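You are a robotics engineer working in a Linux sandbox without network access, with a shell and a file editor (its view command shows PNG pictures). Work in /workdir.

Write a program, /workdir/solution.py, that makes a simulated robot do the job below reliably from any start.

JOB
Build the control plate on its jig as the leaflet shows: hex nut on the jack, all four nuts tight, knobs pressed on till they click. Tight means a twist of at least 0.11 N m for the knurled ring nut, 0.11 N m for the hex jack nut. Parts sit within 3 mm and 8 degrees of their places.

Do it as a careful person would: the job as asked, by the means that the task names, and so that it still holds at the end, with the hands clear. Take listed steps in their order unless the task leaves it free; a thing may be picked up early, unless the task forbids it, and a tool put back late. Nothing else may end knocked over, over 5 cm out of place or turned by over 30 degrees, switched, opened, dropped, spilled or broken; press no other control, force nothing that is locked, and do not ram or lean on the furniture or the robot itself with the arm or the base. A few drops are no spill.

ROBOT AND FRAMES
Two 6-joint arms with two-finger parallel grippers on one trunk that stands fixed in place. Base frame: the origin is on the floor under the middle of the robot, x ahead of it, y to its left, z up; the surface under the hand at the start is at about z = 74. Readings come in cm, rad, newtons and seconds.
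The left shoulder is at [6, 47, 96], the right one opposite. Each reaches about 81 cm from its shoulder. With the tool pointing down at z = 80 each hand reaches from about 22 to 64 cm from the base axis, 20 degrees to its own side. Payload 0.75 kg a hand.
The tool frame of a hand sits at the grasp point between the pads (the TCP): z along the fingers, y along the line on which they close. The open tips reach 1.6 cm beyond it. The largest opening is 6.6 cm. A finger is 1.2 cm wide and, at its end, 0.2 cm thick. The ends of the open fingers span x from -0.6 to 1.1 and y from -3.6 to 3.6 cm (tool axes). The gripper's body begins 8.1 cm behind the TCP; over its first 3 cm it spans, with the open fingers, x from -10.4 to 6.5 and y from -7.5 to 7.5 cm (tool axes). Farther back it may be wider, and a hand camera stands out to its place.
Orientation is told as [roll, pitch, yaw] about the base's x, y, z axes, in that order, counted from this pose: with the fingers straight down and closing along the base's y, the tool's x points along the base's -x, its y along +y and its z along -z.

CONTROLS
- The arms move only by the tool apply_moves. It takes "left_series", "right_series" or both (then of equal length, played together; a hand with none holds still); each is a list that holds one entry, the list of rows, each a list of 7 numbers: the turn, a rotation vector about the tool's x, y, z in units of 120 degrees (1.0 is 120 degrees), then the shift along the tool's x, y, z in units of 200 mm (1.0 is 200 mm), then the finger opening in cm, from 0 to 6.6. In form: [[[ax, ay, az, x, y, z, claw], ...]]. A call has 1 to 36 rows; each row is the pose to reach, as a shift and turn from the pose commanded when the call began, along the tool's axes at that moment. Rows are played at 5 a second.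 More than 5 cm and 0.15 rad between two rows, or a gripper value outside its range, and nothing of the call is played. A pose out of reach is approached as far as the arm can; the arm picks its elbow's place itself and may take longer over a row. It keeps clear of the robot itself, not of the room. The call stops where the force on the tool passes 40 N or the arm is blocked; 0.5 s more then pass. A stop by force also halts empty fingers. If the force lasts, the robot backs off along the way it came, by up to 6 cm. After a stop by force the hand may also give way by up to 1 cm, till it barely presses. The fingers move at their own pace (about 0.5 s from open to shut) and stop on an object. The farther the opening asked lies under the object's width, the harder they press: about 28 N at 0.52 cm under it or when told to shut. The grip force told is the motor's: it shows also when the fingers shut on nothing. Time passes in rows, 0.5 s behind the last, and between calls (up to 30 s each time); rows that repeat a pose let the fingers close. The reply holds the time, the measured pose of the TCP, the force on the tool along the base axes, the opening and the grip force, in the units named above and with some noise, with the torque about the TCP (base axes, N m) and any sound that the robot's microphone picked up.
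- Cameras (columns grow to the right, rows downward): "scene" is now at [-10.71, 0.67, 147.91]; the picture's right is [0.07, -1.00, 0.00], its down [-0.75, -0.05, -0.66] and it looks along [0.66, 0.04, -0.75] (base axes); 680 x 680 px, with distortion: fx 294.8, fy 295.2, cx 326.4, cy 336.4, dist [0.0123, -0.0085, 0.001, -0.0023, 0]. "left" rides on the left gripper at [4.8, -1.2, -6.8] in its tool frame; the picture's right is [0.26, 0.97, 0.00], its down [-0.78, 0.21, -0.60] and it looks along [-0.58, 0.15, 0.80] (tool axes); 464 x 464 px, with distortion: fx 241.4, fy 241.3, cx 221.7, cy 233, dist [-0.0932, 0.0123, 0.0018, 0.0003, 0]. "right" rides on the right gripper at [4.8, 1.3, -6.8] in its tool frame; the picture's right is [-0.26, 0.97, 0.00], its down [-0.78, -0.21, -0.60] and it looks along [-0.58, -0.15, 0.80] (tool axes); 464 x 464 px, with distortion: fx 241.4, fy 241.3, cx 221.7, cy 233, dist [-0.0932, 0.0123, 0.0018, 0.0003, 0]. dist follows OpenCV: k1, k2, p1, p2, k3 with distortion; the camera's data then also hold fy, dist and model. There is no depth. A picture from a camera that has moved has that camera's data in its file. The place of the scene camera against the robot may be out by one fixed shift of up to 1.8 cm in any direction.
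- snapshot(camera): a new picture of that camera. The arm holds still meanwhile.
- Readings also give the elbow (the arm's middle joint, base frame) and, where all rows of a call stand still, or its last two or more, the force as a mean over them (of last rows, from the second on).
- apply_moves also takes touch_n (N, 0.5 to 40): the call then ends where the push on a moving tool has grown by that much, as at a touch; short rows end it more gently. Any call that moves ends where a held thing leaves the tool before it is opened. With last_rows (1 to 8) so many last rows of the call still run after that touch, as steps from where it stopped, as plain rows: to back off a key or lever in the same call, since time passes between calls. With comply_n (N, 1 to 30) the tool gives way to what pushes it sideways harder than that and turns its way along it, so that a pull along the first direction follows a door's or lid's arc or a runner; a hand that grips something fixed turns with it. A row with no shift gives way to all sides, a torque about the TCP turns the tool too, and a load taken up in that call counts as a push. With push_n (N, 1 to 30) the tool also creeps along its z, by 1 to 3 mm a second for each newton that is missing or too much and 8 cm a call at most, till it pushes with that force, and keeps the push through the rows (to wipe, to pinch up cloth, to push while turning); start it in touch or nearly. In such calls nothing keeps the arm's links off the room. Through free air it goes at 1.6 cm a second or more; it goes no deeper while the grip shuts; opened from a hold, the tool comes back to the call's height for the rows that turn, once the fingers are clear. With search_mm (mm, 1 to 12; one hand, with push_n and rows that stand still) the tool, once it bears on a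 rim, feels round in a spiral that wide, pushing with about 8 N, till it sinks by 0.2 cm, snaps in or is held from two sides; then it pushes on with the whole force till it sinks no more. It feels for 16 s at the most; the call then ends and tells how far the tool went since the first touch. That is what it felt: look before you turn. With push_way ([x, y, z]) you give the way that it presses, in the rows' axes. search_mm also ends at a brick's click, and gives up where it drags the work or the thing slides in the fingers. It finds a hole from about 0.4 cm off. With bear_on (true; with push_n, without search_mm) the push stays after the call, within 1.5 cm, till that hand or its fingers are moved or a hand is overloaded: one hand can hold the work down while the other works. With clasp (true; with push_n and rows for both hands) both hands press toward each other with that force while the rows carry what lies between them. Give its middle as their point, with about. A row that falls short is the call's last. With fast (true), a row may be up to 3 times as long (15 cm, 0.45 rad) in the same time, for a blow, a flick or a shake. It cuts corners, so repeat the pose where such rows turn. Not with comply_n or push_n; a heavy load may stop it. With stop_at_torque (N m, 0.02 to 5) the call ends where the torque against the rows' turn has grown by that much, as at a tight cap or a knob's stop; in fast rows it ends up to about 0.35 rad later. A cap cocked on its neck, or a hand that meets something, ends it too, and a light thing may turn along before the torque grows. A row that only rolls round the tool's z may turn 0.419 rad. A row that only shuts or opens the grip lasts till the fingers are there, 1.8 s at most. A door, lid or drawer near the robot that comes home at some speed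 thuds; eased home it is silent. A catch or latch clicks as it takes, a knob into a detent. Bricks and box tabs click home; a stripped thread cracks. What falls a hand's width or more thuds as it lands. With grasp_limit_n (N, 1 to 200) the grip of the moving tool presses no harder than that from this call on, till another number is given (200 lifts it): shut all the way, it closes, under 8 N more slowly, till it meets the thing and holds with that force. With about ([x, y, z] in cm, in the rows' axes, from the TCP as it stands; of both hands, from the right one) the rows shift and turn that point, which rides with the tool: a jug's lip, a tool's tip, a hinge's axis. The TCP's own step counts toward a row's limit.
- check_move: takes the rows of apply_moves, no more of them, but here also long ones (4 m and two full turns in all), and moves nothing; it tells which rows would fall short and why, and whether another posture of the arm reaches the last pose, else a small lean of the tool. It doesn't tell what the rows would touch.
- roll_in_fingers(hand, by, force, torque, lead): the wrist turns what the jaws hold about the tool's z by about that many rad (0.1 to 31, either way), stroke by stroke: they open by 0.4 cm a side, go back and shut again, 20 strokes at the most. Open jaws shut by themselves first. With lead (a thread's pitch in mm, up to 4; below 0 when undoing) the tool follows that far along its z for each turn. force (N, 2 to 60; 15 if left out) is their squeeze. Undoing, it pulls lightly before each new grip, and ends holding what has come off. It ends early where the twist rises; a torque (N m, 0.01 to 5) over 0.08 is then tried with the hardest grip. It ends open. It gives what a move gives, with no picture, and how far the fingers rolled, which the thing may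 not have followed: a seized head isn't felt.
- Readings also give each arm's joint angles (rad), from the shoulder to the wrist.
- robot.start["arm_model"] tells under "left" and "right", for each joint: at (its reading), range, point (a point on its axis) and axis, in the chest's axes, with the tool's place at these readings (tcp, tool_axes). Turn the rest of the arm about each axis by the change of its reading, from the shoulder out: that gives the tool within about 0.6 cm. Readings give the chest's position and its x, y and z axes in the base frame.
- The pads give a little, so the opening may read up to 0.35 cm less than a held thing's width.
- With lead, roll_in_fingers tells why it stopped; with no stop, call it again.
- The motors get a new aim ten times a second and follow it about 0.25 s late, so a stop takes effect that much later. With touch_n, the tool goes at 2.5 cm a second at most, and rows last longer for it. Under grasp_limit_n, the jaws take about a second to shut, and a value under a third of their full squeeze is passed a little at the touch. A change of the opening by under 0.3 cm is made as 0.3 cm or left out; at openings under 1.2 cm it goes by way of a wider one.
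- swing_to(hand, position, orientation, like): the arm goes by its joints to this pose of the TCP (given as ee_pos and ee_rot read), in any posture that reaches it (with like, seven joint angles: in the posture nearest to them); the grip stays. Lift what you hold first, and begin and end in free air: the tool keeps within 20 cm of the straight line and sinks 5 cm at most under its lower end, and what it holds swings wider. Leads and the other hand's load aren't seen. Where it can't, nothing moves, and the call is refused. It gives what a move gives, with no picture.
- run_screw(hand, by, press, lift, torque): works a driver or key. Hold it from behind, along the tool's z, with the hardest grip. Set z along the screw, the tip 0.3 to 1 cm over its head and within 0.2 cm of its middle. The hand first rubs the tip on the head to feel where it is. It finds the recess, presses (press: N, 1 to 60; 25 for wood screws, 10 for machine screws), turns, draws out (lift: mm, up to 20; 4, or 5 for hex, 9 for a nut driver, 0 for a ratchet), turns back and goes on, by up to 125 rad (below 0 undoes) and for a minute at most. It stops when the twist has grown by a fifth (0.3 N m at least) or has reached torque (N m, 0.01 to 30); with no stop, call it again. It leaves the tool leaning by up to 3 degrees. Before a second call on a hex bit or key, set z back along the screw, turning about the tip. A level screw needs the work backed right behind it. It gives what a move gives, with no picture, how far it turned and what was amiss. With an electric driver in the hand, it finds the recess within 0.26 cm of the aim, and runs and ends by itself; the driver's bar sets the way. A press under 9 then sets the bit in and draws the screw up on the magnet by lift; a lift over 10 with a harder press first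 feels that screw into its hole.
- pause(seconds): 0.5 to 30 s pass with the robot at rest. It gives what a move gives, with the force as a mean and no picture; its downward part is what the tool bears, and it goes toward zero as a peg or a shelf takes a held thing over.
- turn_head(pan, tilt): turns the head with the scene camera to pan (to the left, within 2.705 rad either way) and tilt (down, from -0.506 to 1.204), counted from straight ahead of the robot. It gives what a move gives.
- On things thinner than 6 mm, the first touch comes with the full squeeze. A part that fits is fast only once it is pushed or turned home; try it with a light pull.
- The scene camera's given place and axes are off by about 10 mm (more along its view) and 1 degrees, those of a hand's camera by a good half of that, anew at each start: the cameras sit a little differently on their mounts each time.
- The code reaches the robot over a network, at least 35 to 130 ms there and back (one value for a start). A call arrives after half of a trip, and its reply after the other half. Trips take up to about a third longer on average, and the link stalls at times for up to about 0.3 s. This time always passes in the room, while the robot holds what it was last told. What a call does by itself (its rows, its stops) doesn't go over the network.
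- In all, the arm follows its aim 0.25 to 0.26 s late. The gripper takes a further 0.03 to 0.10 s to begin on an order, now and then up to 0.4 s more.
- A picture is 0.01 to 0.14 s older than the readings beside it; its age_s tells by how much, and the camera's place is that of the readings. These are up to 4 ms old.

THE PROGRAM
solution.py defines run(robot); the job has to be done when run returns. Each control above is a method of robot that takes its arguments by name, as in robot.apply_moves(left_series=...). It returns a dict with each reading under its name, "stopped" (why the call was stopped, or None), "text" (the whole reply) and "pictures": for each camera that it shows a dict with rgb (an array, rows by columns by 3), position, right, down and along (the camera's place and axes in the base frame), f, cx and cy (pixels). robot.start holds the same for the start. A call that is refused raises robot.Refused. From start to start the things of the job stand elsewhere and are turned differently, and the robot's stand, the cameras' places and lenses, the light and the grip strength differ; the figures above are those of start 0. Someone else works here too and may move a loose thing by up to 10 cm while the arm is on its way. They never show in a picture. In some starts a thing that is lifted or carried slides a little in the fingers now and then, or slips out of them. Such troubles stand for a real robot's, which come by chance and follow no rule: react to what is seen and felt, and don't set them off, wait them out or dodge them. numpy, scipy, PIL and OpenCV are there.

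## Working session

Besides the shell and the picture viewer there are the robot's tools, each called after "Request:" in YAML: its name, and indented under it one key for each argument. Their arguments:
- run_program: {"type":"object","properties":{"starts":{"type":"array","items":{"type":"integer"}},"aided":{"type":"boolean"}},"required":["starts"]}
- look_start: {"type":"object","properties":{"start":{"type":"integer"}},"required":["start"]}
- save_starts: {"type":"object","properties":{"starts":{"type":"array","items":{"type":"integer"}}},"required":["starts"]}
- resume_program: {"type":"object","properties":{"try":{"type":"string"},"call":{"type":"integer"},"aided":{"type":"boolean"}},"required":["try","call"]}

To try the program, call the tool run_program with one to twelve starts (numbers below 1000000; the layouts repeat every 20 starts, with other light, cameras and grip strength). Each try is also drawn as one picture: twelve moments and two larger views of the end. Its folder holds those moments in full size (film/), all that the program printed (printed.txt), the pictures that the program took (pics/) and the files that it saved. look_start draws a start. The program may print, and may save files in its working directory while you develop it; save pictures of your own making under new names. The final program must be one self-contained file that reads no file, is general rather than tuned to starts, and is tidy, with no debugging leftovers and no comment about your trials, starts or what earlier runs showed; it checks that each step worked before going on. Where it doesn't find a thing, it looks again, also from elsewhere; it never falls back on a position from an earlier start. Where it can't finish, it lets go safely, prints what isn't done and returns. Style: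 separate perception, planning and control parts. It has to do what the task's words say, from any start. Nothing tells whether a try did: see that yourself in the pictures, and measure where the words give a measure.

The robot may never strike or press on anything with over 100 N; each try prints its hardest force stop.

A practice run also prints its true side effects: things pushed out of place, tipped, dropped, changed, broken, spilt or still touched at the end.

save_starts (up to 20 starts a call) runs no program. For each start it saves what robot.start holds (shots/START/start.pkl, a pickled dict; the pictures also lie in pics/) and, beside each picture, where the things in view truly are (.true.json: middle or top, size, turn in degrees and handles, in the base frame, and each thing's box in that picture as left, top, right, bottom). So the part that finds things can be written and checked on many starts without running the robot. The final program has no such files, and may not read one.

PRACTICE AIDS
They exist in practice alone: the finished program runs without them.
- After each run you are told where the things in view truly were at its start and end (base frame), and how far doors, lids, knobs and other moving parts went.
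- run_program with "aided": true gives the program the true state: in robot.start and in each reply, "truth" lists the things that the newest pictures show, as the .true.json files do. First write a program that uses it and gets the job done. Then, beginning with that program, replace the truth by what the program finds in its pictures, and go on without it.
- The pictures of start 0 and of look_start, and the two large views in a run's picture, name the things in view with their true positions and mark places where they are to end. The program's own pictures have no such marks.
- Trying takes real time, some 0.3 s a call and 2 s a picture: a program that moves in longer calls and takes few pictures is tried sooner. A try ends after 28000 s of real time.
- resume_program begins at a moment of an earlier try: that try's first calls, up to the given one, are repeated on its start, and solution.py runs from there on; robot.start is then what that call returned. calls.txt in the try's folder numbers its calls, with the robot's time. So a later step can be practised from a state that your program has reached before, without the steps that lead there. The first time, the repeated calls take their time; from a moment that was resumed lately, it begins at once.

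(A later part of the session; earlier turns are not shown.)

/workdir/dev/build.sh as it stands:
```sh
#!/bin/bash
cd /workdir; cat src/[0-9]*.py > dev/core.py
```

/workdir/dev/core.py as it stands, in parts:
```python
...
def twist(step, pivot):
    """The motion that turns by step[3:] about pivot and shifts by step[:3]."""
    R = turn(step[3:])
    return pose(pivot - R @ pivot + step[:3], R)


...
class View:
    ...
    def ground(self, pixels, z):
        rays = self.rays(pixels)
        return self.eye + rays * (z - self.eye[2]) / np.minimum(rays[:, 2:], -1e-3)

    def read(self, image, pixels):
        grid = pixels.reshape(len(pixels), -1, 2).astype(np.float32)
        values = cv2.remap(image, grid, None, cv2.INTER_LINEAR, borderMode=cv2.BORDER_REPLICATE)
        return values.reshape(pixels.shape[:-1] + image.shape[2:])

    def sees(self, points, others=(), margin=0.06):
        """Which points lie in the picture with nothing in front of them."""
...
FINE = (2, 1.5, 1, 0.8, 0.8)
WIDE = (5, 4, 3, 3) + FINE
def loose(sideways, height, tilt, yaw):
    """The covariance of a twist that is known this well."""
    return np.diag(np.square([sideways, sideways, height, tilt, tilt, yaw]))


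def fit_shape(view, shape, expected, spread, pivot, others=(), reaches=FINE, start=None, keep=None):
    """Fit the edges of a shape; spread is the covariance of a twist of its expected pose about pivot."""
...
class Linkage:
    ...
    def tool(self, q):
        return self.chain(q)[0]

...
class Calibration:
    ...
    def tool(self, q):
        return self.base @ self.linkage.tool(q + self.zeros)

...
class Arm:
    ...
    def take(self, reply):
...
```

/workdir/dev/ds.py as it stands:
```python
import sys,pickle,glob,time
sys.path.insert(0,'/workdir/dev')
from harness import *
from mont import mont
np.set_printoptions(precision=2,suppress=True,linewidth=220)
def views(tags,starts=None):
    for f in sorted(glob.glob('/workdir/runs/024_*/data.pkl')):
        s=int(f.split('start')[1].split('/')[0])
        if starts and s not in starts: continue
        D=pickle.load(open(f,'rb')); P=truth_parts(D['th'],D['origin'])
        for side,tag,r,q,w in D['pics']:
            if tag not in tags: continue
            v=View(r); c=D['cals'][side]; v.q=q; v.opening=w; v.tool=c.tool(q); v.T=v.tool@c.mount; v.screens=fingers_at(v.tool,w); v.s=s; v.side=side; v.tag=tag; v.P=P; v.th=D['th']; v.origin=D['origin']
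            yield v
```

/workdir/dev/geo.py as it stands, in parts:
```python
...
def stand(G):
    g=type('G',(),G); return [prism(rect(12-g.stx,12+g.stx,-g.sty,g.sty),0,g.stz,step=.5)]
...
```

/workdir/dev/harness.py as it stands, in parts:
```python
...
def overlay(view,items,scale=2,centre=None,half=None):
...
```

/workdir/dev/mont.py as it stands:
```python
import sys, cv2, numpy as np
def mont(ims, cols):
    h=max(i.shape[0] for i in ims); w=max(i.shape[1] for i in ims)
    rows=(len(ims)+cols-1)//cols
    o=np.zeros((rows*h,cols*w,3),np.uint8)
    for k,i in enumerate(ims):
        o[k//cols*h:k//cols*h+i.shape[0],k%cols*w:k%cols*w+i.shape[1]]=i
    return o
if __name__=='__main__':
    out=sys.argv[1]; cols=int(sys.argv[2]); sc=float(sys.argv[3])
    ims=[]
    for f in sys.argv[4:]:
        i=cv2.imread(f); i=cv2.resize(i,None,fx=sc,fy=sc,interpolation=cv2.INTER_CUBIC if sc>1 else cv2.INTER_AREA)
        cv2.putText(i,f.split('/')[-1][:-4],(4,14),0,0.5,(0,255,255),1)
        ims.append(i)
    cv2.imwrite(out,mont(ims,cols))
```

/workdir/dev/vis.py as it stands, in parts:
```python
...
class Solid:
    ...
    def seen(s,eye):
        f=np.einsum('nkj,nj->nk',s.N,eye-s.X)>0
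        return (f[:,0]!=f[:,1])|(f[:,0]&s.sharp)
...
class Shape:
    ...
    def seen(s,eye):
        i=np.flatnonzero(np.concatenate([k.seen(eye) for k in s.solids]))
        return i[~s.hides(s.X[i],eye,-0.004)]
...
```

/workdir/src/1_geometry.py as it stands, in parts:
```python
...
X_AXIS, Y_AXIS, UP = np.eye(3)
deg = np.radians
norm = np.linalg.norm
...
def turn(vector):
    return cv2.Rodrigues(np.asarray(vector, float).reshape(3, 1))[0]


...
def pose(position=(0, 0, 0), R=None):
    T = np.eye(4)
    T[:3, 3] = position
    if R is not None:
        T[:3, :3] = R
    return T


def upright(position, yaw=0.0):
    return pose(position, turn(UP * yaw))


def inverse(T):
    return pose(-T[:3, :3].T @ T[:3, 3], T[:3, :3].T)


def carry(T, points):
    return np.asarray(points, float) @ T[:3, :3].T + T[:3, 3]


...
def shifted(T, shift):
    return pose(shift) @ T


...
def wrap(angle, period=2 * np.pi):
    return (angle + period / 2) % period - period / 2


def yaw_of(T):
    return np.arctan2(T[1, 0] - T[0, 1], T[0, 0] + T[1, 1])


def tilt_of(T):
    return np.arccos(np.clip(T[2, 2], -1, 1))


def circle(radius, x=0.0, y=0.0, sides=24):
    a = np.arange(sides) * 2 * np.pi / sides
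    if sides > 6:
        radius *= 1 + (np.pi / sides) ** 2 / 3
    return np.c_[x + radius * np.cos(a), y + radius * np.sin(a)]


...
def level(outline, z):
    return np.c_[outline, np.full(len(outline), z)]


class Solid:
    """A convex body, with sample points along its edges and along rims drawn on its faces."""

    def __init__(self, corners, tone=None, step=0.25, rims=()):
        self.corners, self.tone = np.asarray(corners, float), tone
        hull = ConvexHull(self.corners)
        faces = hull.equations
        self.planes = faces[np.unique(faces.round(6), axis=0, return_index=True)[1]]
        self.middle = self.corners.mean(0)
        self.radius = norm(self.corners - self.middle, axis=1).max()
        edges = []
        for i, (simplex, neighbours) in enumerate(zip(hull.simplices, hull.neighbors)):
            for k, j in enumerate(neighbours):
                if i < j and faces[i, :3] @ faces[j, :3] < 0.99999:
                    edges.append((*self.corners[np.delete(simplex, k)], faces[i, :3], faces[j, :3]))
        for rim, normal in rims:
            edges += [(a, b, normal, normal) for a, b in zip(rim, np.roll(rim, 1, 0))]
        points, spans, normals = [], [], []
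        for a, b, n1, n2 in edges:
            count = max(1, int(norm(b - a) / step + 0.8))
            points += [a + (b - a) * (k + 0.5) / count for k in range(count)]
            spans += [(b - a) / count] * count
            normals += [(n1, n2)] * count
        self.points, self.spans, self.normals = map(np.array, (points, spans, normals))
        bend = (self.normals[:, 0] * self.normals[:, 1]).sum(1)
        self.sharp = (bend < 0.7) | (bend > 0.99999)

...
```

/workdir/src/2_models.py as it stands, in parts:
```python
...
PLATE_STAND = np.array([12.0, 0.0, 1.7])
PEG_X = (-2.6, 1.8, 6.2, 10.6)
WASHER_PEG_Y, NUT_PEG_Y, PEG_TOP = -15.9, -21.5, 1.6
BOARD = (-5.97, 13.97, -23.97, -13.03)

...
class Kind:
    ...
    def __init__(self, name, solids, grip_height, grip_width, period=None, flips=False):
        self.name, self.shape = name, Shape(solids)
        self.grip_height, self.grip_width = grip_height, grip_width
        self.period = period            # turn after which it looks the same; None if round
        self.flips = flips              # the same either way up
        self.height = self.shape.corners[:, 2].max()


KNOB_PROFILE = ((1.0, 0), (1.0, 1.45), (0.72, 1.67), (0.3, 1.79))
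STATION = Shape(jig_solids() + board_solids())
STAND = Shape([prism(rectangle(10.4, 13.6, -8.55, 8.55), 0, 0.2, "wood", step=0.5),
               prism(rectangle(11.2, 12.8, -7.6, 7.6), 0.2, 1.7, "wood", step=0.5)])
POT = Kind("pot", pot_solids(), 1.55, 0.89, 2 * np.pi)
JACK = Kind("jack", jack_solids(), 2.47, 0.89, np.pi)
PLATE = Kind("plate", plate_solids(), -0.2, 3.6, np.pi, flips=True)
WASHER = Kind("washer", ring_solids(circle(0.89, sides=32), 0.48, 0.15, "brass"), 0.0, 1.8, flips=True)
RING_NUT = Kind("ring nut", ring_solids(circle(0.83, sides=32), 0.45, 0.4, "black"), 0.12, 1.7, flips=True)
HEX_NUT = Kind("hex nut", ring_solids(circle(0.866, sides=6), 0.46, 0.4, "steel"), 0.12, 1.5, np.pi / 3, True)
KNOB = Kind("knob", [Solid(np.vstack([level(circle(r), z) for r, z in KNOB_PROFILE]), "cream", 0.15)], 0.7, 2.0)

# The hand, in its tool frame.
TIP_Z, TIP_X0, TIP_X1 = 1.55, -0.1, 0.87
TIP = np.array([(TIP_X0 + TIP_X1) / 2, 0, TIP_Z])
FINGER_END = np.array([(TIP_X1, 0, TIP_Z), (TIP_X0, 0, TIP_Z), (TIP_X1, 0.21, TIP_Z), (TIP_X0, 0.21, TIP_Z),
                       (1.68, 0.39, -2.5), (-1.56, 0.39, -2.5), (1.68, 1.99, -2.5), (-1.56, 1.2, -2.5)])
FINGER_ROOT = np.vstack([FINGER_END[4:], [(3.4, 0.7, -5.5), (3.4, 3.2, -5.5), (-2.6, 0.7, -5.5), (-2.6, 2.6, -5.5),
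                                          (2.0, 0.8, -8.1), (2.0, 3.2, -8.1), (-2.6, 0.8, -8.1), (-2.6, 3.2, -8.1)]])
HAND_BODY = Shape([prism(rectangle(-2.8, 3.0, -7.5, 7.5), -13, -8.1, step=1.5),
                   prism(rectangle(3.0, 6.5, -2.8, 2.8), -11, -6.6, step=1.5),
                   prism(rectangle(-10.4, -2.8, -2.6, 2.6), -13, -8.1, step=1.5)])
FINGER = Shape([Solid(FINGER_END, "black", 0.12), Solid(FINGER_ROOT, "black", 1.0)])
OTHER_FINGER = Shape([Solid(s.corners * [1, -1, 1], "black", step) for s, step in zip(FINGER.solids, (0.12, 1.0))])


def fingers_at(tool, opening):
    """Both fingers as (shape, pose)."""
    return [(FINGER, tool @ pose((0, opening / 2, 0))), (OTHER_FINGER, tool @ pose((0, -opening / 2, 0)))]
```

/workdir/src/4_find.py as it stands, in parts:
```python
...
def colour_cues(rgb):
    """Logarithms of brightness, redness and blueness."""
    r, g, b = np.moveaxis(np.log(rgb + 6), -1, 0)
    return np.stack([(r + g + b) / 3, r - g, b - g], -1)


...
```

```bash
cd /workdir; python3 - <<'E'
p='/workdir/src/2_models.py'; s=open(p).read()
s=s.replace("((1.0, 0), (1.0, 1.45), (0.72, 1.67), (0.3, 1.79))","((0.98, 0), (0.98, 1.45), (0.7, 1.67), (0.3, 1.79))")
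s=s.replace('''        self.height = self.shape.corners[:, 2].max()
''','''        self.height = self.shape.corners[:, 2].max()
        self.falls = []                 # how it may lie on a level top when it has toppled

    def headings(self, step):
        """Turns about its own axis that look different."""
        return [0.0] if self.period is None else np.arange(0, self.period - 1e-6, step)


class Part:
    """A part at pose T; score tells how well it was seen."""

    def __init__(self, kind, T, score=0.0):
        self.kind, self.T, self.score = kind, T, score

    @property
    def middle(self):
        return carry(self.T, UP * self.kind.height / 2)

    @property
    def body(self):
        return self.kind.shape, self.T


class Relief:
    """The height of the highest thing over each cell of the bench."""

    CELL, CORNER, SIZE = 0.15, np.array([-30.0, -50.0]), (480, 700)

    def __init__(self, bodies=()):
        self.grid = np.zeros(self.SIZE, np.float32)
        for shape, T in bodies:
            for solid in shape.solids:
                corners = carry(T, solid.corners)
                cells = (corners[:, :2] - self.CORNER) / self.CELL
                low = np.maximum(cells.min(0).astype(int), 0)
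                patch = self.grid[low[0]:max(0, int(cells[:, 0].max()) + 2), low[1]:max(0, int(cells[:, 1].max()) + 2)]
                if patch.size:
                    np.maximum(patch, fill(patch.shape, (cells - low)[:, ::-1]) * corners[:, 2].max(), out=patch)

    @classmethod
    def cells(cls, points):
        index = np.clip(np.rint((points[..., :2] - cls.CORNER) / cls.CELL).astype(int), 0, np.array(cls.SIZE) - 1)
        return index[..., 0], index[..., 1]

    def at(self, points):
        return self.grid[self.cells(points)]
''')
open(p,'w').write(s)
p='/workdir/src/1_geometry.py'; s=open(p).read()
s=s.replace('''class Solid:''','''def fill(size, points):
    """A mask of the convex hull of (column, row) points."""
    hull = cv2.convexHull(np.rint(np.clip(points, -2000, 2000) * 16).astype(np.int32))
    return cv2.fillConvexPoly(np.zeros(size, np.uint8), hull, 1, shift=4) > 0


class Solid:''')
s=s.replace("self.corners, self.tone = np.asarray(corners, float), tone","self.corners, self.tone, self.rims = np.asarray(corners, float), tone, rims")
open(p,'w').write(s)
E
cat >> src/4_find.py <<'E'


# The colour cues of each material against the bench: where it faces the light, and where it does not.
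TONES = {"wood": ((0, 0, 0), (-0.4, 0.01, -0.02)),
         "walnut": ((-0.55, 0.22, 0.12), (-1.2, 0.26, 0.05)),
         "steel": ((0.15, -0.17, 0.31), (-0.25, -0.09, 0.17)),
         "cream": ((0.33, -0.14, 0.22), (-0.25, -0.04, 0.07)),
         "black": ((-0.85, -0.08, 0.18), (-1.3, 0.07, -0.05)),
         "orange": ((-0.37, 0.27, -0.05), (-0.9, 0.3, -0.15)),
         "brass": ((-0.18, 0.01, -0.25), (-0.5, 0.1, -0.45))}
TONE_NAMES = list(TONES)
CUE_SCALE = np.float32([0.3, 0.06, 0.08])


def paint(view, shape, T):
    """The corner pixel of a patch round a shape, and the index of the tone at each of its pixels, else -1."""
    pixels = view.pixels(carry(T, shape.corners))
    corner = np.clip(pixels.min(0) - 1, -40, view.size).astype(int)
    size = np.clip(pixels.max(0) + 2, corner + 1, view.size + 40).astype(int) - corner
    patch = np.full(size[::-1], -1, np.int8)
    eye = carry(inverse(T), view.eye)
    for solid in sorted(shape.solids, key=lambda s: -norm(s.middle - eye)):
        mask = fill(patch.shape, view.pixels(carry(T, solid.corners)) - corner)
        if len(shape.solids) == 1 and solid.rims:
            rims = [fill(patch.shape, view.pixels(carry(T, rim)) - corner) for rim, _ in solid.rims]
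            mask &= np.sum(rims, axis=0) < 2
        patch[mask] = TONE_NAMES.index(solid.tone)
    return corner, patch


class Colours:
    """How badly each tone fits each pixel of a view, and how odd the pixel is where only known things stand."""

    def __init__(self, view, bodies):
        self.view, cues = view, colour_cues(view.soft)
        self.size = cues.shape[:2]
        self.clear = ~self.covered(view.screens, 9)
        bench = self.clear & (cues[..., 1] - cues[..., 2] > 0.3) & (cues[..., 0] > np.percentile(cues[..., 0], 45))
        middle = np.median(cues[bench], axis=0) if bench.any() else cues.mean((0, 1))
        local = middle.astype(np.float32)
        for reach in ((0.7, 0.16, 0.1), (0.5, 0.06, 0.06)):
            weight = (self.clear & (abs(cues - local) < reach).all(-1)).astype(np.float32)[..., None]
            small = cv2.resize(np.dstack([cues * weight, weight]), None, fx=0.125, fy=0.125, interpolation=cv2.INTER_AREA)
            small = cv2.GaussianBlur(small, (0, 0), 2.5)
            local = cv2.resize(np.float32((small[..., :3] + 0.01 * middle) / (small[..., 3:] + 0.01)), self.size[::-1])
        cues = (cues - local) / CUE_SCALE
        self.misfit = np.array([np.log1p(np.min([((cues - np.float32(t) / CUE_SCALE) ** 2).sum(-1) for t in pair], 0))
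                                for pair in TONES.values()])
        self.odd = self.misfit[0] * self.clear
        self.expect(bodies)

    def covered(self, bodies, width, tone=None):
        mask = np.zeros(self.size, np.uint8)
        for shape, T in bodies:
            for solid in shape.solids:
                corners = carry(T, solid.corners)
                if tone in (None, solid.tone):
                    along = np.vstack([corners, carry(T, solid.points[::4])])
                    along = along[(along - self.view.eye) @ self.view.T[:3, 2] > 1]
                    if len(along) > 2:
                        mask |= fill(self.size, self.view.pixels(along))
        return cv2.dilate(mask, np.ones((width, width), np.uint8)) > 0

    def expect(self, bodies):
        """Count the colours of these bodies as nothing odd."""
        for tone in {solid.tone for shape, _ in bodies for solid in shape.solids} - {"wood"}:
            mask = self.covered(bodies, 5, tone)
            self.odd[mask] = np.minimum(self.odd[mask], np.maximum(self.misfit[TONE_NAMES.index(tone)][mask] - 0.7, 0))

    def spots(self, centre, reach, z):
        """Pixels of odd blobs of a small part's size round a place, the oddest first."""
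        span = np.arange(-reach - 2, reach + 2, 0.2)
        points = np.stack(np.broadcast_arrays(centre[0] + span[:, None], centre[1] + span, z), -1)
        pixels = self.view.pixels(points)
        odd = self.view.read(np.minimum(self.odd, 3), pixels)
        blob = cv2.GaussianBlur(odd, (0, 0), 2.5) - cv2.GaussianBlur(odd, (0, 0), 7)
        peaks = (blob == cv2.dilate(blob, np.ones((9, 9), np.uint8))) & (blob > 0.3)
        peaks &= ((pixels > 8) & (pixels < self.view.size - 8)).all(-1) & (norm(points - self.view.eye, axis=-1) < 46)
        peaks &= (norm(points[..., :2] - centre[:2], axis=-1) < reach) & on_bench(points)
        return pixels[peaks][np.argsort(-blob[peaks])][:24]

    def match(self, shape, T, radius):
        """The pose at the same height that explains most oddness: oddness explained, share explained, pose."""
        corner, patch = paint(self.view, shape, T)
        pivot = carry(T, shape.middle)
        scale = self.view.focal[0] / norm(pivot - self.view.eye)
        rim = int(0.35 * scale + 1.5)
        patch = np.pad(patch, rim, constant_values=-1)
        near = cv2.dilate((patch >= 0).astype(np.uint8), np.ones((2 * rim + 1,) * 2, np.uint8)) > 0
        stride = max(1, int(0.17 * scale))
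        rows, columns = np.array(np.nonzero(near[::stride, ::stride])) * stride
        tones, rows, columns = patch[rows, columns], rows + corner[1] - rim, columns + corner[0] - rim
        if (tones >= 0).sum() < 6:
            return 0.0, 0.0, T
        grid = np.arange(-int(radius * scale / stride), int(radius * scale / stride) + 1) * stride
        shifts = np.stack(np.meshgrid(grid, grid), -1).reshape(-1, 2)
        y = np.clip(rows + shifts[:, 1:], 0, self.size[0] - 1)
        x = np.clip(columns + shifts[:, :1], 0, self.size[1] - 1)
        odd = self.odd[y, x]
        gain = ((odd - self.misfit[tones, y, x]) * self.clear[y, x] * (tones >= 0)).sum(1)
        best = gain.argmax()
        moved = self.view.ground((self.view.pixels(pivot) + shifts[best])[None], pivot[2])[0]
        return gain[best] * (stride / scale) ** 2, gain[best] / (odd[best].sum() + 0.2 * len(tones)), shifted(T, moved - pivot)


def on_bench(points):
    return (points[..., 0] > BENCH[0]) & (points[..., 0] < BENCH[1])


def likely_poses(view, pixel, kind, supports, toppled):
    """Poses in which a part of a kind may rest at a pixel, each with how far it may be shifted."""
    poses = []
    rests = [(rest, np.arange(0, 2 * np.pi, deg(20))) for rest in kind.falls] if toppled \
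        else [(np.eye(4), kind.headings(deg(15)))]
    for rest, headings in rests:
        middle = carry(rest, kind.shape.middle)
        for z in supports.levels:
            point = view.ground(pixel[None], z + middle[2])[0]
            if supports.bears(point, z):
                poses += [(upright(point, yaw) @ pose(-middle) @ rest, 1.1) for yaw in headings]
    if kind in (WASHER, RING_NUT, HEX_NUT) and not toppled:
        point = view.ground(pixel[None], PEG_TOP)[0]
        peg = min(PEGS, key=lambda p: norm(p - point))
        if norm(peg - point) < 1.3:
            poses += [(upright(peg, yaw), 0.15) for yaw in kind.headings(deg(15))]
        if norm(peg - point) < 2.5:
            poses += [(upright(peg, yaw) @ LEANING, 0.15) for yaw in np.arange(0, 2 * np.pi, deg(15))]
    return poses


class Supports:
    """The level tops on which a loose part may rest."""

    def __init__(self, bodies):
        self.relief = Relief(bodies)
        heights, counts = np.unique(self.relief.grid.round(2), return_counts=True)
        self.levels = [float(z) for z in heights[counts * Relief.CELL ** 2 > 12]]

    def bears(self, point, z):
        return (abs(self.relief.at(point + level(circle(0.7, sides=8), 0)) - z) < 0.03).any()


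def refit(view, part, spread, others=(), reaches=WIDE):
    """A part with its pose fitted to the edges in a view."""
    fit = fit_shape(view, part.kind.shape, part.T, spread, part.middle, others, reaches)
    return Part(part.kind, fit.T, fit.score)


def find_parts(view, kinds, centre, reach, bodies, toppled=False):
    """The loose parts of some kinds that a view shows round a place, beside the known bodies."""
    colours, supports, parts = Colours(view, bodies), Supports(bodies), []
    for pixel in colours.spots(centre, reach, 1.0):
        x, y = np.rint(pixel).astype(int)
        if colours.odd[y - 5:y + 6, x - 5:x + 6].mean() < 0.4:
            continue
        matches = []
        for kind in kinds:
            for fallen in (False, True)[:1 + toppled]:
                tries = [colours.match(kind.shape, T, r) for T, r in likely_poses(view, pixel, kind, supports, fallen)]
                tries.sort(key=lambda m: -m[0])
                matches += [(gain, share, Part(kind, T)) for gain, share, T in tries[:2] if share > 0.1]
        best, value = None, 0
        for gain, share, part in sorted(matches, key=lambda m: -m[0])[:4]:
            tilt = 0.002 if tilt_of(part.T) < 0.01 else 0.08
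            part = refit(view, part, loose(0.25, 0.01 + tilt, tilt, 0.2), bodies + [p.body for p in parts], (3, 2) + FINE)
            gain, share, _ = colours.match(*part.body, 0)
            if gain * part.score > value:
                best, value = part, gain * part.score
                best.share, best.gain, best.edges = share, gain, part.score
        if best:
            best.score = best.share + best.edges
            if best.score > 0.6:
                parts.append(best)
                colours.expect([best.body])
    return parts
E
python3 - <<'E'
p='/workdir/src/2_models.py'; s=open(p).read()
s=s.replace('''BOARD = (-5.97''','''PEGS = [np.array([x, y, PEG_TOP]) for y in (WASHER_PEG_Y, NUT_PEG_Y) for x in PEG_X]
LEANING = pose((1.17, 0, -0.52), turn(Y_AXIS * deg(41)))     # a ring that leans on a peg
BENCH = (-20.0, 19.0)                       # from its front edge to the leaflets
BOARD = (-5.97''')
open(p,'w').write(s)
E
dev/build.sh; cd dev; cat > t11.py <<'E'
from ds import *
B=[(STATION,np.eye(4)),(STAND,np.eye(4)),(PLATE.shape,pose(PLATE_STAND))]
ok=[];bad=[];miss=[];ims=[];tt=[]
for v in views(sys.argv[1]):
    kinds=[WASHER,RING_NUT,HEX_NUT] if v.tag in'bw' else [POT,JACK,KNOB,WASHER,RING_NUT,HEX_NUT]
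    c=carry(v.tool,TIP); c=c-v.tool[:3,2]*c[2]/v.tool[2,2]
    t=time.time(); F=find_parts(v,kinds,c,30 if v.tag=='s' else 8,B); tt.append(time.time()-t); hit=set(); flag=0
    for p in F:
        i=min(range(len(v.P)),key=lambda i:norm(v.P[i][1][:3,3]-p.T[:3,3])); k,T=v.P[i]; d=norm(T[:3,3]-p.T[:3,3])
        dy=np.degrees(wrap(yaw_of(T)-yaw_of(p.T),k.period)) if k.period else 0
        rec=(v.s,p.kind.name,*p.T[:3,3].round(1),round(d,2),round(dy),round(p.share,2),round(p.edges,2),round(p.gain,1),round(norm(v.eye-p.T[:3,3])))
        if k is p.kind and d<.6 and abs(dy)<16: ok.append(rec); hit.add(i)
        else: bad.append(rec+(k.name,)); flag=1
    for i,(k,T) in enumerate(v.P):
        if i not in hit and k in kinds and norm((T[:3,3]-c)[:2])<(29 if v.tag=='s' else 7) and norm(T[:3,3]-v.eye)<(40 if k in(POT,JACK,KNOB) else 25) and v.sees(carry(T,k.shape.corners[::5]),margin=.3).all(): miss.append((v.s,k.name,*T[:3,3].round(1),round(norm(T[:3,3]-v.eye)))); flag=1
    if flag and len(ims)<8: ims.append(overlay(v,[(p.kind.shape,p.T,(0,255,0)) for p in F],1))
print('time',np.mean(tt),np.max(tt))
for n in set(r[1] for r in ok): a=np.array([r[5:] for r in ok if r[1]==n],float); print(n,len(a),'min',a.min(0),'med',np.median(a,0),'max',a.max(0))
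print(len(bad),'bad'); [print(*b) for b in sorted(bad,key=lambda b:-b[7]-b[8])[:22]]; print(len(miss),'miss'); [print(*m) for m in miss[:14]]
cv2.imwrite('/workdir/v/m.png',mont(ims,4))
E
OMP_NUM_THREADS=1 python3 t11.py s
```

```text
time 10.606665804982185 24.57740068435669
washer 58 min [ 0.04  0.    0.08  0.55  0.6  24.  ] med [ 0.09  0.    0.38  0.69  4.4  31.5 ] max [ 0.2   0.    0.49  0.9   7.2  46.  ]
pot 54 min [  0.01 -14.     0.17   0.44   2.5   26.  ] med [ 0.1   0.    0.37  0.59 11.55 30.  ] max [ 0.35 12.    0.59  0.74 34.2  43.  ]
jack 16 min [ 0.02 -8.    0.29  0.65  5.3  26.  ] med [ 0.1   0.5   0.44  0.73  8.3  31.  ] max [ 0.28 13.    0.48  0.81 17.4  44.  ]
knob 64 min [ 0.01  0.    0.25  0.65  1.2  25.  ] med [ 0.09  0.    0.51  0.73  7.8  31.  ] max [ 0.34  0.    0.67  0.88 20.8  44.  ]
91 bad
14 hex nut 11.0 -22.0 0.5 1.27 3 0.48 0.8 8.1 30 hex nut
7 hex nut 11.0 -22.0 0.5 1.31 0 0.49 0.76 9.0 27 hex nut
29 hex nut 11.1 -21.9 0.5 1.3 0 0.48 0.75 7.7 29 hex nut
11 hex nut 10.8 -22.2 0.5 1.32 1 0.42 0.81 7.0 31 hex nut
16 hex nut 11.0 -21.9 0.5 1.27 -1 0.51 0.7 9.0 28 hex nut
23 hex nut 11.0 -22.0 0.5 1.31 1 0.49 0.71 8.1 27 hex nut
6 hex nut 11.3 -21.7 0.5 1.32 1 0.46 0.74 6.9 28 hex nut
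2 hex nut 11.1 -22.0 0.5 1.32 -2 0.41 0.71 6.0 28 hex nut
11 ring nut 6.2 -22.1 0.5 1.28 0 0.32 0.79 6.4 31 ring nut
6 ring nut 6.6 -21.7 0.5 1.21 0 0.3 0.77 6.1 26 ring nut
2 washer 9.9 -17.8 0.5 3.55 0 0.3 0.76 1.7 35 washer
2 ring nut 6.5 -22.0 0.5 1.24 0 0.3 0.76 5.8 27 ring nut
2 washer 9.8 -17.6 0.5 3.54 0 0.47 0.59 5.3 27 washer
7 ring nut -2.1 -22.0 0.5 1.34 0 0.3 0.74 5.3 28 ring nut
6 ring nut -2.2 -21.8 0.5 1.24 0 0.28 0.76 4.0 30 ring nut
6 jack -16.0 3.0 -0.0 0.12 80 0.42 0.62 16.1 35 jack
23 ring nut -2.1 -22.0 0.5 1.3 0 0.31 0.72 4.3 29 ring nut
29 ring nut -2.1 -21.9 0.5 1.27 0 0.28 0.75 3.9 31 ring nut
11 ring nut -2.1 -21.9 0.5 1.28 0 0.26 0.77 3.6 31 ring nut
14 ring nut -2.1 -21.8 0.5 1.26 0 0.27 0.75 3.7 30 ring nut
2 ring nut -2.1 -22.0 0.5 1.29 0 0.28 0.73 3.5 30 ring nut
7 hex nut 11.9 -22.0 0.5 1.77 10 0.31 0.69 4.4 36 hex nut
7 miss
11 pot -13.3 2.3 0.0 29
16 jack 16.7 3.8 0.0 35
23 knob 6.8 1.5 0.0 36
23 jack 7.1 -7.0 0.0 38
29 jack 17.0 1.4 0.0 35
6 jack -16.1 2.9 0.0 35
7 pot -14.3 -1.7 0.0 28
```

```bash
cd /workdir; python3 - <<'E'
p='/workdir/src/4_find.py'; s=open(p).read()
a=s.index('def likely_poses'); b=s.index('def refit')
s=s[:a]+'''class Supports:
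    """The level tops on which a loose part may rest."""

    def __init__(self, bodies):
        self.relief = Relief(bodies)
        heights, counts = np.unique(self.relief.grid.round(2), return_counts=True)
        self.levels = [float(z) for z in heights[counts * Relief.CELL ** 2 > 12]]

    def bears(self, point, z):
        return (abs(self.relief.at(point + level(circle(0.7, sides=8), 0)) - z) < 0.03).any()

    def admits(self, shape, T):
        """Whether a shape has room in this pose."""
        points = carry(T, shape.middle + (np.vstack([shape.corners, shape.middle]) - shape.middle) * [0.65, 0.65, 1])
        return (points[:, 2] > self.relief.at(points) - 0.3).all()


def best_rests(colours, supports, pixel, kind, toppled):
    """The matches of the ways in which a part of a kind may rest at a pixel."""
    view, shape, matches = colours.view, kind.shape, []
    for rest in [np.eye(4)] + kind.falls * toppled:
        period = kind.period if rest[2, 2] > 0.99 else 2 * np.pi
        middle = carry(rest, shape.middle)
        for z in supports.levels:
            point = view.ground(pixel[None], z + middle[2])[0]
            if not supports.bears(point, z):
                continue
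            tries = [colours.match(shape, upright(point, yaw) @ pose(-middle) @ rest, 1.1)
                     for yaw in np.arange(0, period or 0.1, deg(45))]
            best = max(tries, key=lambda match: match[0])
            if period and best[1] > 0:
                pivot = carry(best[2], shape.middle)
                tries += [colours.match(shape, twist(np.r_[0, 0, 0, UP * yaw], pivot) @ best[2], 0.4)
                          for yaw in deg([-30, -15, 15, 30])]
                best = max(tries, key=lambda match: match[0])
            if supports.admits(shape, best[2]):
                matches.append(best)
    if kind in (WASHER, RING_NUT, HEX_NUT):
        point = view.ground(pixel[None], PEG_TOP)[0]
        peg = min(PEGS, key=lambda p: norm(p - point))
        if norm(peg - point) < 2.5:
            for rest, period in ((np.eye(4), kind.period), (LEANING, 2 * np.pi)):
                poses = [upright(peg, yaw) @ rest for yaw in np.arange(0, period or 0.1, deg(15))]
                poses = [T for T in poses if norm(view.ground(pixel[None], T[2, 3])[0] - T[:3, 3]) < 1.2]
                matches += sorted((colours.match(shape, T, 0.2) for T in poses), key=lambda match: -match[0])[:1]
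    return matches


'''+s[b:]
a=s.index('        matches = []\n        for kind in kinds'); b=s.index("            tilt = 0.002")
s=s[:a]+'''        matches = [(gain, Part(kind, T)) for kind in kinds
                   for gain, share, T in best_rests(colours, supports, pixel, kind, toppled) if share > 0.1]
        matches.sort(key=lambda match: -match[0])
        best, value = None, 0
        for gain, part in matches[:3]:
            if gain < 0.6 * matches[0][0]:
                break
'''+s[b:]
s=s.replace('''        peaks &= (norm(points[..., :2] - centre[:2], axis=-1) < reach) & on_bench(points)
''','''        peaks &= (norm(points[..., :2] - centre[:2], axis=-1) < reach) & on_bench(points)
        peaks &= cv2.GaussianBlur(odd, (0, 0), 10) < 1.35
''')
s=s.replace('''        y = np.clip(rows + shifts[:, 1:], 0, self.size[0] - 1)
        x = np.clip(columns + shifts[:, :1], 0, self.size[1] - 1)
        odd = self.odd[y, x]
        gain = ((odd - self.misfit[tones, y, x]) * self.clear[y, x] * (tones >= 0)).sum(1)
        best = gain.argmax()
''','''        index = np.clip(rows + shifts[:, 1:], 0, self.size[0] - 1) * self.size[1] \\
            + np.clip(columns + shifts[:, :1], 0, self.size[1] - 1)
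        inside = index[:, tones >= 0]
        gain = (self.odd.take(inside) - self.misfit.take(inside + tones[tones >= 0].astype(int) * self.odd.size)).sum(1)
        best = gain.argmax()
        odd = self.odd.take(index[best]).sum() + 0.2 * len(tones)
''').replace("gain[best] / (odd[best].sum() + 0.2 * len(tones))","gain[best] / odd")
s=s.replace('''        self.odd = self.misfit[0] * self.clear
''','''        self.clear[[0, -1]] = self.clear[:, [0, -1]] = False
        self.misfit *= self.clear
        self.odd = self.misfit[0].copy()
''').replace("stride = max(1, int(0.17 * scale))","stride = max(1, int(0.17 * scale + 0.5))")
s=s.replace("            if gain * part.score > value:","            if gain * part.score > value and (part.T[2, 3] > 0.8 or supports.admits(*part.body)):")
open(p,'w').write(s)
E
dev/build.sh; cd dev; sed -i "s/else \[POT,JACK,KNOB,WASHER,RING_NUT,HEX_NUT\]/else [POT,JACK,KNOB]/" t11.py
OMP_NUM_THREADS=1 python3 t11.py s & OMP_NUM_THREADS=1 python3 t11.py b > /tmp/b.txt; wait; cat /tmp/b.txt
```

```text
time 2.5345972975095115 4.668052434921265
jack 13 min [ 0.05 -2.    0.28  0.65  5.1  26.  ] med [ 0.1   1.    0.44  0.73  8.3  30.  ] max [ 0.22  7.    0.47  0.78 11.9  44.  ]
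pot 56 min [  0.01 -14.     0.17   0.45   2.5   26.  ] med [ 0.1   0.    0.38  0.59 11.6  30.  ] max [ 0.35 12.    0.54  0.85 26.7  43.  ]
knob 67 min [ 0.01  0.    0.01  0.63  0.1  25.  ] med [ 0.09  0.    0.51  0.73  8.   31.  ] max [ 0.34  0.    0.67  0.88 20.8  44.  ]
37 bad
2 knob -1.7 19.9 0.0 0.42 -177 0.4 0.7 11.6 27 pot
14 jack 4.0 21.9 -0.0 0.1 -74 0.45 0.64 16.6 34 jack
14 knob -9.9 7.2 0.0 0.63 34 0.45 0.59 14.2 37 pot
14 jack 4.2 21.9 -0.0 0.29 79 0.38 0.65 6.4 33 jack
6 jack -16.0 3.0 -0.0 0.11 81 0.42 0.59 16.0 35 jack
29 jack 17.0 1.4 -0.0 0.03 83 0.34 0.66 6.8 35 jack
23 jack 7.2 -7.2 -0.0 0.23 -88 0.39 0.61 6.9 38 jack
7 jack 14.1 -11.6 -0.0 0.26 73 0.28 0.7 7.6 43 jack
16 jack 16.8 3.9 0.0 0.09 -86 0.17 0.8 1.3 37 jack
16 jack 16.6 3.7 -0.0 0.14 88 0.34 0.62 7.0 35 jack
16 jack 16.7 3.6 -0.0 0.21 -23 0.28 0.66 8.8 43 jack
6 knob 11.9 52.6 0.0 21.31 0 0.43 0.49 12.7 40 knob
29 jack 17.2 1.3 -0.0 0.18 -35 0.31 0.58 8.6 44 jack
16 knob 11.8 52.5 -0.0 29.14 -46 0.45 0.41 16.1 40 pot
7 knob -14.3 -1.9 0.0 0.23 -34 0.42 0.43 10.3 29 pot
29 knob -12.4 -9.4 0.0 0.53 113 0.3 0.54 2.2 32 pot
7 knob 18.7 -17.8 -0.0 7.93 0 0.46 0.38 16.6 40 washer
23 pot 12.7 23.4 -0.0 0.39 -16 0.31 0.52 2.7 38 pot
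6 knob -7.8 6.9 0.0 0.79 0 0.43 0.37 6.7 33 knob
14 knob 7.4 48.1 0.0 19.9 34 0.4 0.38 13.4 36 pot
29 knob 7.0 48.0 0.0 18.59 -132 0.46 0.31 17.0 36 pot
14 knob 19.2 15.0 -0.0 2.22 0 0.29 0.48 7.8 43 knob
8 miss
14 jack 3.9 21.9 0.0 32
14 jack 3.9 21.9 0.0 34
16 jack 16.7 3.8 0.0 35
23 knob 6.8 1.5 0.0 36
23 jack 7.1 -7.0 0.0 38
29 jack 17.0 1.4 0.0 35
6 jack -16.1 2.9 0.0 35
7 pot -14.3 -1.7 0.0 28
time 0.5209057778120041 0.8306794166564941
washer 33 min [ 0.02  0.    0.22  0.55  2.4  14.  ] med [ 0.06  0.    0.4   0.67  3.5  17.  ] max [ 0.33  0.    0.5   0.87  5.4  20.  ]
ring nut 38 min [ 0.    0.    0.15  0.57  0.8  13.  ] med [ 0.03  0.    0.24  0.74  2.6  16.  ] max [ 0.09  0.    0.32  0.84  4.   19.  ]
hex nut 8 min [ 0.02 -2.    0.36  0.7   2.9  15.  ] med [ 0.03 -0.5   0.44  0.74  3.7  16.5 ] max [ 0.05  3.    0.48  0.78  4.2  17.  ]
3 bad
2 washer 2.2 -17.0 1.1 4.14 0 0.46 0.68 4.2 16 washer
2 washer 2.2 -17.0 1.1 4.14 0 0.46 0.67 7.6 15 washer
2 washer 9.8 -17.7 0.5 3.52 0 0.37 0.53 3.5 17 washer
10 miss
11 washer 1.8 -15.9 1.6 16
14 washer 1.7 -17.8 0.5 17
14 washer 6.2 -17.8 0.5 17
23 washer 6.5 -18.1 0.5 15
29 washer 2.4 -17.5 0.5 17
6 washer 2.6 -17.5 0.5 16
7 washer -2.9 -17.7 0.5 14
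7 washer 1.8 -15.9 1.6 14
7 washer 6.3 -17.9 0.5 14
7 washer 10.8 -17.8 0.5 15
```

```bash
cd /workdir/dev; OMP_NUM_THREADS=1 python3 t11.py n;  OMP_NUM_THREADS=1 python3 t11.py b >/dev/null
```

```text
time 0.3684931354863303 0.6512868404388428
jack 10 min [ 0.02 -2.    0.4   0.69  6.4  14.  ] med [ 0.07  0.    0.46  0.74  7.6  16.  ] max [ 0.15  1.    0.52  0.82 11.9  17.  ]
pot 35 min [ 0.   -8.    0.24  0.47  2.3  15.  ] med [ 0.06  0.    0.49  0.62 13.2  17.  ] max [ 0.22 13.    0.64  0.75 21.5  20.  ]
knob 33 min [ 0.01  0.    0.38  0.62  5.4  14.  ] med [ 0.08  0.    0.61  0.69  8.1  16.  ] max [ 0.21  0.    0.67  0.8  14.1  18.  ]
5 bad
2 pot -1.6 26.9 -0.0 0.04 -31 0.56 0.54 9.2 18 pot
16 jack 16.7 3.7 -0.0 0.12 77 0.4 0.53 6.1 17 jack
2 pot -1.7 19.7 0.0 0.62 77 0.46 0.45 4.2 17 pot
16 knob -5.0 14.9 0.0 1.28 0 0.45 0.28 4.2 21 knob
16 pot -13.2 12.2 0.0 0.04 -21 0.22 0.49 7.0 18 pot
1 miss
16 jack 16.7 3.8 0.0 17
```

View /workdir/v/m.png

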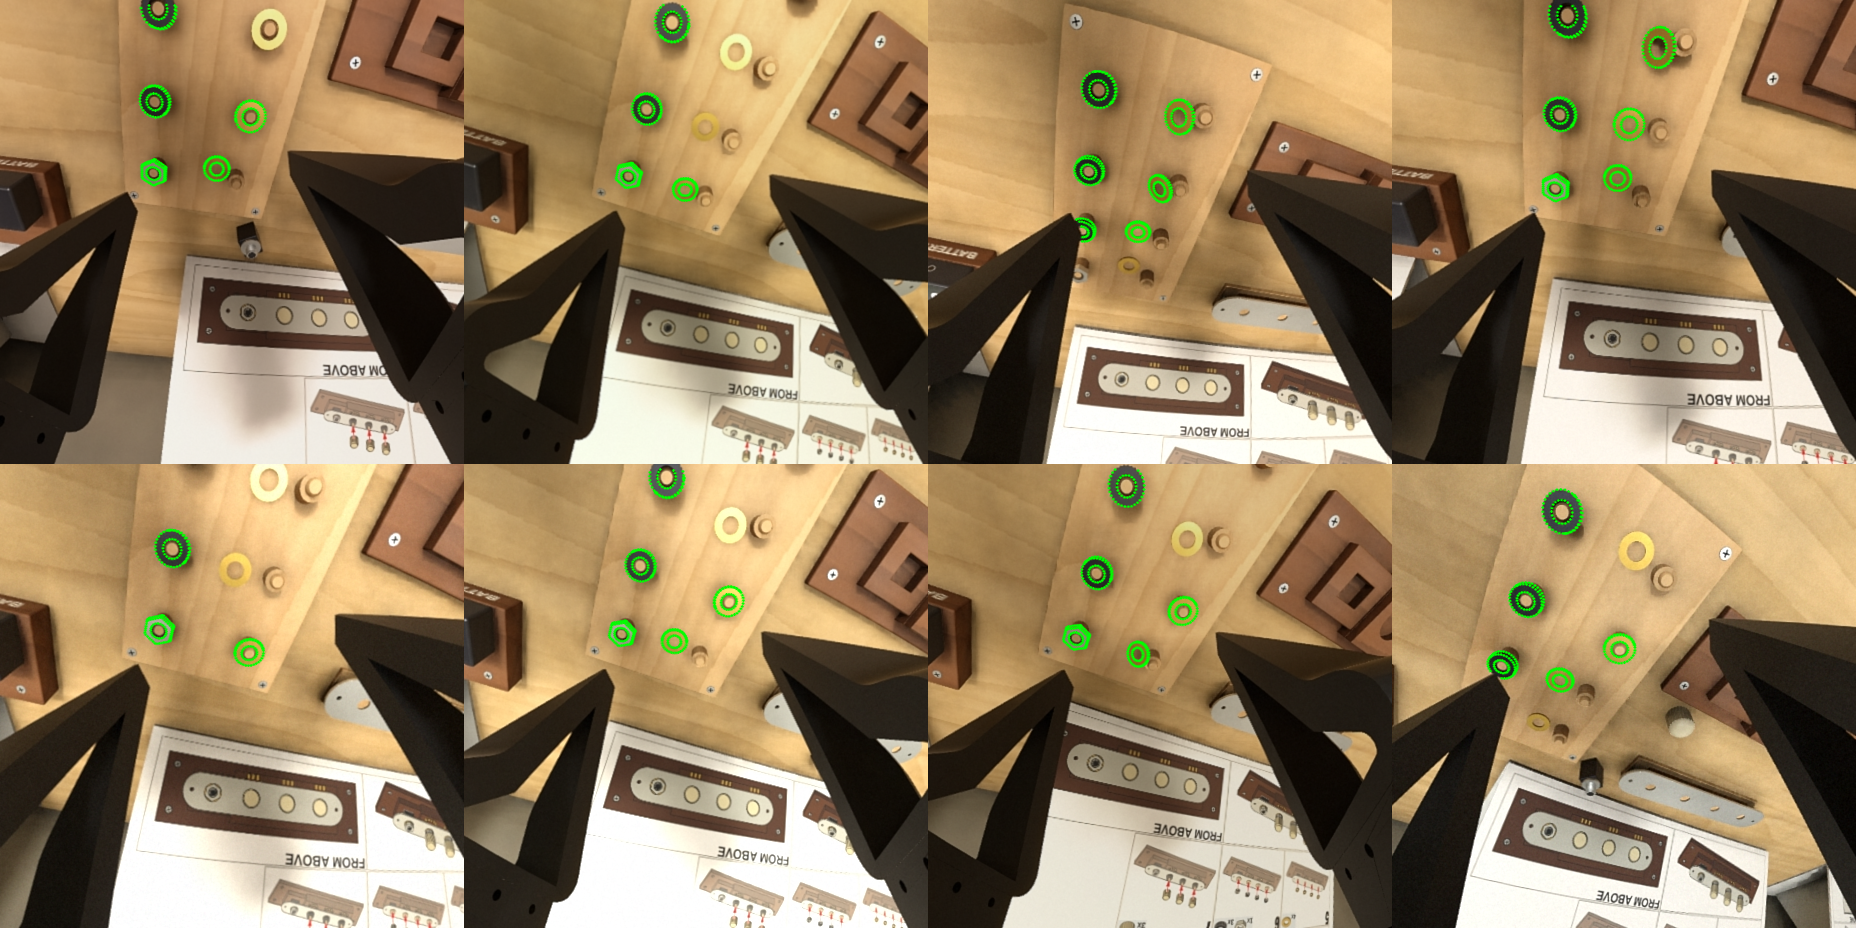

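```bash
cd /workdir; python3 - <<'E'
p='/workdir/src/4_find.py'; s=open(p).read()
s=s.replace("# The colour cues of each material against the bench: where it faces the light, and where it does not.","# The colour cues of each material against the bench: lit, shaded and, if it shines, glinting.")
s=s.replace('''((-0.85, -0.08, 0.18), (-1.3, 0.07, -0.05))''','''((-0.9, -0.07, 0.16), (-1.3, 0.07, -0.05), (-0.55, -0.16, 0.3))''')
s=s.replace('''((-0.18, 0.01, -0.25), (-0.5, 0.1, -0.45))''','''((-0.18, 0.01, -0.25), (-0.5, 0.1, -0.45), (0.15, -0.07, -0.18), (0.35, -0.17, 0.03))''')
s=s.replace("for t in pair], 0))\n                                for pair in TONES.values()])","for t in tones], 0))\n                                for tones in TONES.values()])")
a=s.index("            best = max(tries, key=lambda match: match[0])\n            if period"); b=s.index("    if kind in (WASHER, RING_NUT, HEX_NUT):")
s=s[:a]+'''            tries.sort(key=lambda match: -match[0])
            for best in tries[:2]:
                if period and best[1] > 0 and best[0] > 0.7 * tries[0][0]:
                    pivot = carry(best[2], shape.middle)
                    best = max([best] + [colours.match(shape, twist(np.r_[0, 0, 0, UP * yaw], pivot) @ best[2], 0.35)
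                                         for yaw in deg([-15, 15])], key=lambda match: match[0])
                if supports.admits(shape, best[2]):
                    matches.append(best)
            if kind is JACK and len(tries) > 2:
                matches.append(colours.match(shape, tries[0][2] @ upright((0, 0, 0), np.pi / 2), 0.35))
'''+s[b:]
s=s.replace("matches[:3]","matches[:4]").replace("gain * part.score > value","gain * part.score ** 2 > value").replace("best, value = part, gain * part.score","best, value = part, gain * part.score ** 2")
s=s.replace('''            best.score = best.share + best.edges
''','''            best.vis = view.sees(carry(best.T, best.kind.shape.corners[::2]), margin=0.1).mean()
            best.score = (best.share + best.edges) * best.vis
''')
open(p,'w').write(s)
E
dev/build.sh; cd dev; sed -i "s/round(norm(v.eye-p.T\[:3,3\])))/round(norm(v.eye-p.T[:3,3])),round(p.vis,2))/" t11.py; (OMP_NUM_THREADS=1 python3 t11.py n;  OMP_NUM_THREADS=1 python3 t11.py b) > /tmp/b.txt & OMP_NUM_THREADS=1 python3 t11.py s; wait; cat /tmp/b.txt
```

```text
time 2.5813910166422525 4.808499097824097
pot 51 min [  0.01 -14.     0.19   0.45   4.4   26.     0.57] med [ 0.1   0.    0.42  0.59 12.5  30.    1.  ] max [ 0.35  7.    0.55  0.74 26.2  43.    1.  ]
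knob 64 min [ 0.01  0.    0.33  0.63  4.   25.    0.52] med [ 0.08  0.    0.52  0.73  8.1  30.5   1.  ] max [ 0.34  0.    0.67  0.88 20.8  42.    1.  ]
jack 19 min [  0.05 -11.     0.32   0.66   6.4   26.     1.  ] med [ 0.13  1.    0.47  0.74  8.9  33.    1.  ] max [ 0.28  4.    0.54  0.82 17.8  43.    1.  ]
14 bad
2 pot -10.5 10.1 -0.0 0.05 160 0.4 0.57 11.3 31 0.89 pot
16 jack 16.8 3.6 -0.0 0.17 66 0.3 0.64 9.6 43 1.0 jack
29 jack 17.2 1.3 -0.0 0.18 -35 0.33 0.58 9.2 44 1.0 jack
7 knob 18.7 -17.8 -0.0 7.93 0 0.46 0.38 16.6 40 0.98 washer
6 knob -7.8 6.9 0.0 0.79 0 0.43 0.37 6.7 33 0.9 knob
11 pot -13.3 2.2 0.0 0.1 -24 0.37 0.43 10.5 29 1.0 pot
2 pot 246.2 -125.1 -0.0 257.39 0 0.19 0.59 32.5 285 1.0 hex nut
14 knob 19.2 15.0 -0.0 2.22 0 0.29 0.48 7.8 43 1.0 knob
7 pot 19.5 -1.8 -0.0 7.85 -74 0.3 0.39 11.0 43 0.89 plate
7 knob 19.1 -3.9 -0.0 8.26 0 0.37 0.32 11.5 41 1.0 plate
6 knob 7.3 48.4 -0.0 17.37 0 0.41 0.28 22.9 37 0.94 knob
23 knob 7.1 0.1 0.0 1.41 0 0.35 0.32 7.9 37 1.0 knob
11 jack 4.8 39.3 0.0 17.71 0 0.27 0.36 21.0 31 1.0 knob
16 knob 7.2 48.3 0.0 24.14 -49 0.4 0.23 21.5 37 1.0 pot
2 miss
11 pot -13.3 2.3 0.0 29
23 knob 6.8 1.5 0.0 36
time 0.3860905979360853 0.6686701774597168
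pot 34 min [  0.   -12.     0.34   0.47   8.2   15.     0.64] med [ 0.06  0.    0.52  0.64 13.3  17.    1.  ] max [ 0.22 13.    0.64  0.75 22.6  20.    1.  ]
jack 11 min [ 0.02 -2.    0.41  0.65  7.1  14.    1.  ] med [ 0.08  0.    0.5   0.74  8.5  16.    1.  ] max [ 0.15  1.    0.62  0.82 14.4  17.    1.  ]
knob 33 min [ 0.01  0.    0.38  0.62  5.4  14.    1.  ] med [ 0.08  0.    0.61  0.69  8.1  16.    1.  ] max [ 0.21  0.    0.67  0.8  14.1  18.    1.  ]
2 bad
16 pot -13.2 12.2 0.0 0.04 -21 0.25 0.49 8.0 18 1.0 pot
16 knob -5.0 14.9 0.0 1.28 0 0.45 0.28 4.2 21 1.0 knob
0 miss
time 0.647852897644043 0.8497190475463867
ring nut 34 min [ 0.    0.    0.22  0.57  1.5  13.    0.59] med [ 0.02  0.    0.35  0.74  4.   16.    1.  ] max [ 0.06  0.    0.49  0.84  6.8  19.    1.  ]
hex nut 8 min [ 0.02 -2.    0.36  0.7   2.9  15.    1.  ] med [ 0.03 -0.5   0.44  0.74  3.7  16.5   1.  ] max [ 0.05  3.    0.48  0.78  4.2  17.    1.  ]
washer 39 min [ 0.02  0.    0.26  0.55  3.   14.    0.69] med [ 0.06  0.    0.41  0.68  3.7  17.    1.  ] max [ 0.33  0.    0.5   0.9   6.   20.    1.  ]
3 bad
2 washer 2.2 -17.0 1.1 4.14 0 0.46 0.68 4.2 16 1.0 washer
2 washer 2.2 -17.0 1.1 4.14 0 0.46 0.67 7.6 15 1.0 washer
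2 washer 9.8 -17.7 0.5 3.52 0 0.38 0.53 3.5 17 1.0 washer
6 miss
14 washer 1.7 -17.8 0.5 17
14 washer 6.2 -17.8 0.5 17
23 washer 6.5 -18.1 0.5 15
7 washer -2.9 -17.7 0.5 14
7 washer 6.3 -17.9 0.5 14
7 washer 10.8 -17.8 0.5 15
```

```bash
cd /workdir/dev; cat > t10.py <<'E'
from ds import *
B=[(STATION,np.eye(4)),(STAND,np.eye(4)),(PLATE.shape,pose(PLATE_STAND))]
ims=[]
for v in views('n'):
    c=carry(v.tool,TIP); c=c-v.tool[:3,2]*c[2]/v.tool[2,2]
    for p in find_parts(v,[POT,JACK,KNOB],c,8,B):
        k,T=min(v.P,key=lambda q:norm(q[1][:3,3]-p.T[:3,3]))
        if k is POT and abs(wrap(yaw_of(T)-yaw_of(p.T)))>deg(4):
            print(v.s,np.degrees(wrap(yaw_of(T)-yaw_of(p.T))),p.share,p.edges,p.vis,refit(v,Part(k,T),loose(.2,.01,.002,.05)).score); ims.append(overlay(v,[(p.kind.shape,p.T,(0,255,0))],3,p.middle,50))
for v in views('b',(14,7)):
    C=Colours(v,B); im=np.repeat(np.clip(C.odd*70,0,255).astype(np.uint8)[...,None],3,2); c=carry(v.tool,TIP); c=c-v.tool[:3,2]*c[2]/v.tool[2,2]
    for p in C.spots(c,8,1): cv2.circle(im,tuple(p.astype(int)),3,(0,0,255),-1)
    ims.append(im[:300,:300])
cv2.imwrite('/workdir/v/m.png',mont(ims,6))
E
OMP_NUM_THREADS=1 python3 t10.py
```

```text
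11 -5.9710384316837795 0.4939171 0.5276273199462885 1.0 0.6379653158813154
11 -6.862730783832218 0.38758865 0.607873888590249 1.0 0.7157048133413283
11 6.482962712926076 0.5207051 0.5550637904575403 1.0 0.6532741328378432
16 -21.021606551866395 0.24893491 0.48695144275716756 1.0 0.6431362445378465
2 -11.644604353259298 0.56577283 0.5258011238689678 0.6370967741935484 0.5637267037093887
2 -7.853662440863323 0.57335985 0.4976087478637231 1.0 0.6127583164186249
23 12.970605512887554 0.5322523 0.47608739057616595 1.0 0.6080665912906221
23 6.1712061020710305 0.4799815 0.5336625279344959 1.0 0.6821526349290075
23 -6.883690006321787 0.45565313 0.4726554949228007 1.0 0.5812574518028517
6 -6.177236838224764 0.37767026 0.586532644503444 1.0 0.7381512131590315
6 6.734433434147404 0.49362066 0.4828527707812148 1.0 0.6400160644006537
6 -6.165158816406111 0.5273271 0.5526730094511808 1.0 0.6674605214479715
```

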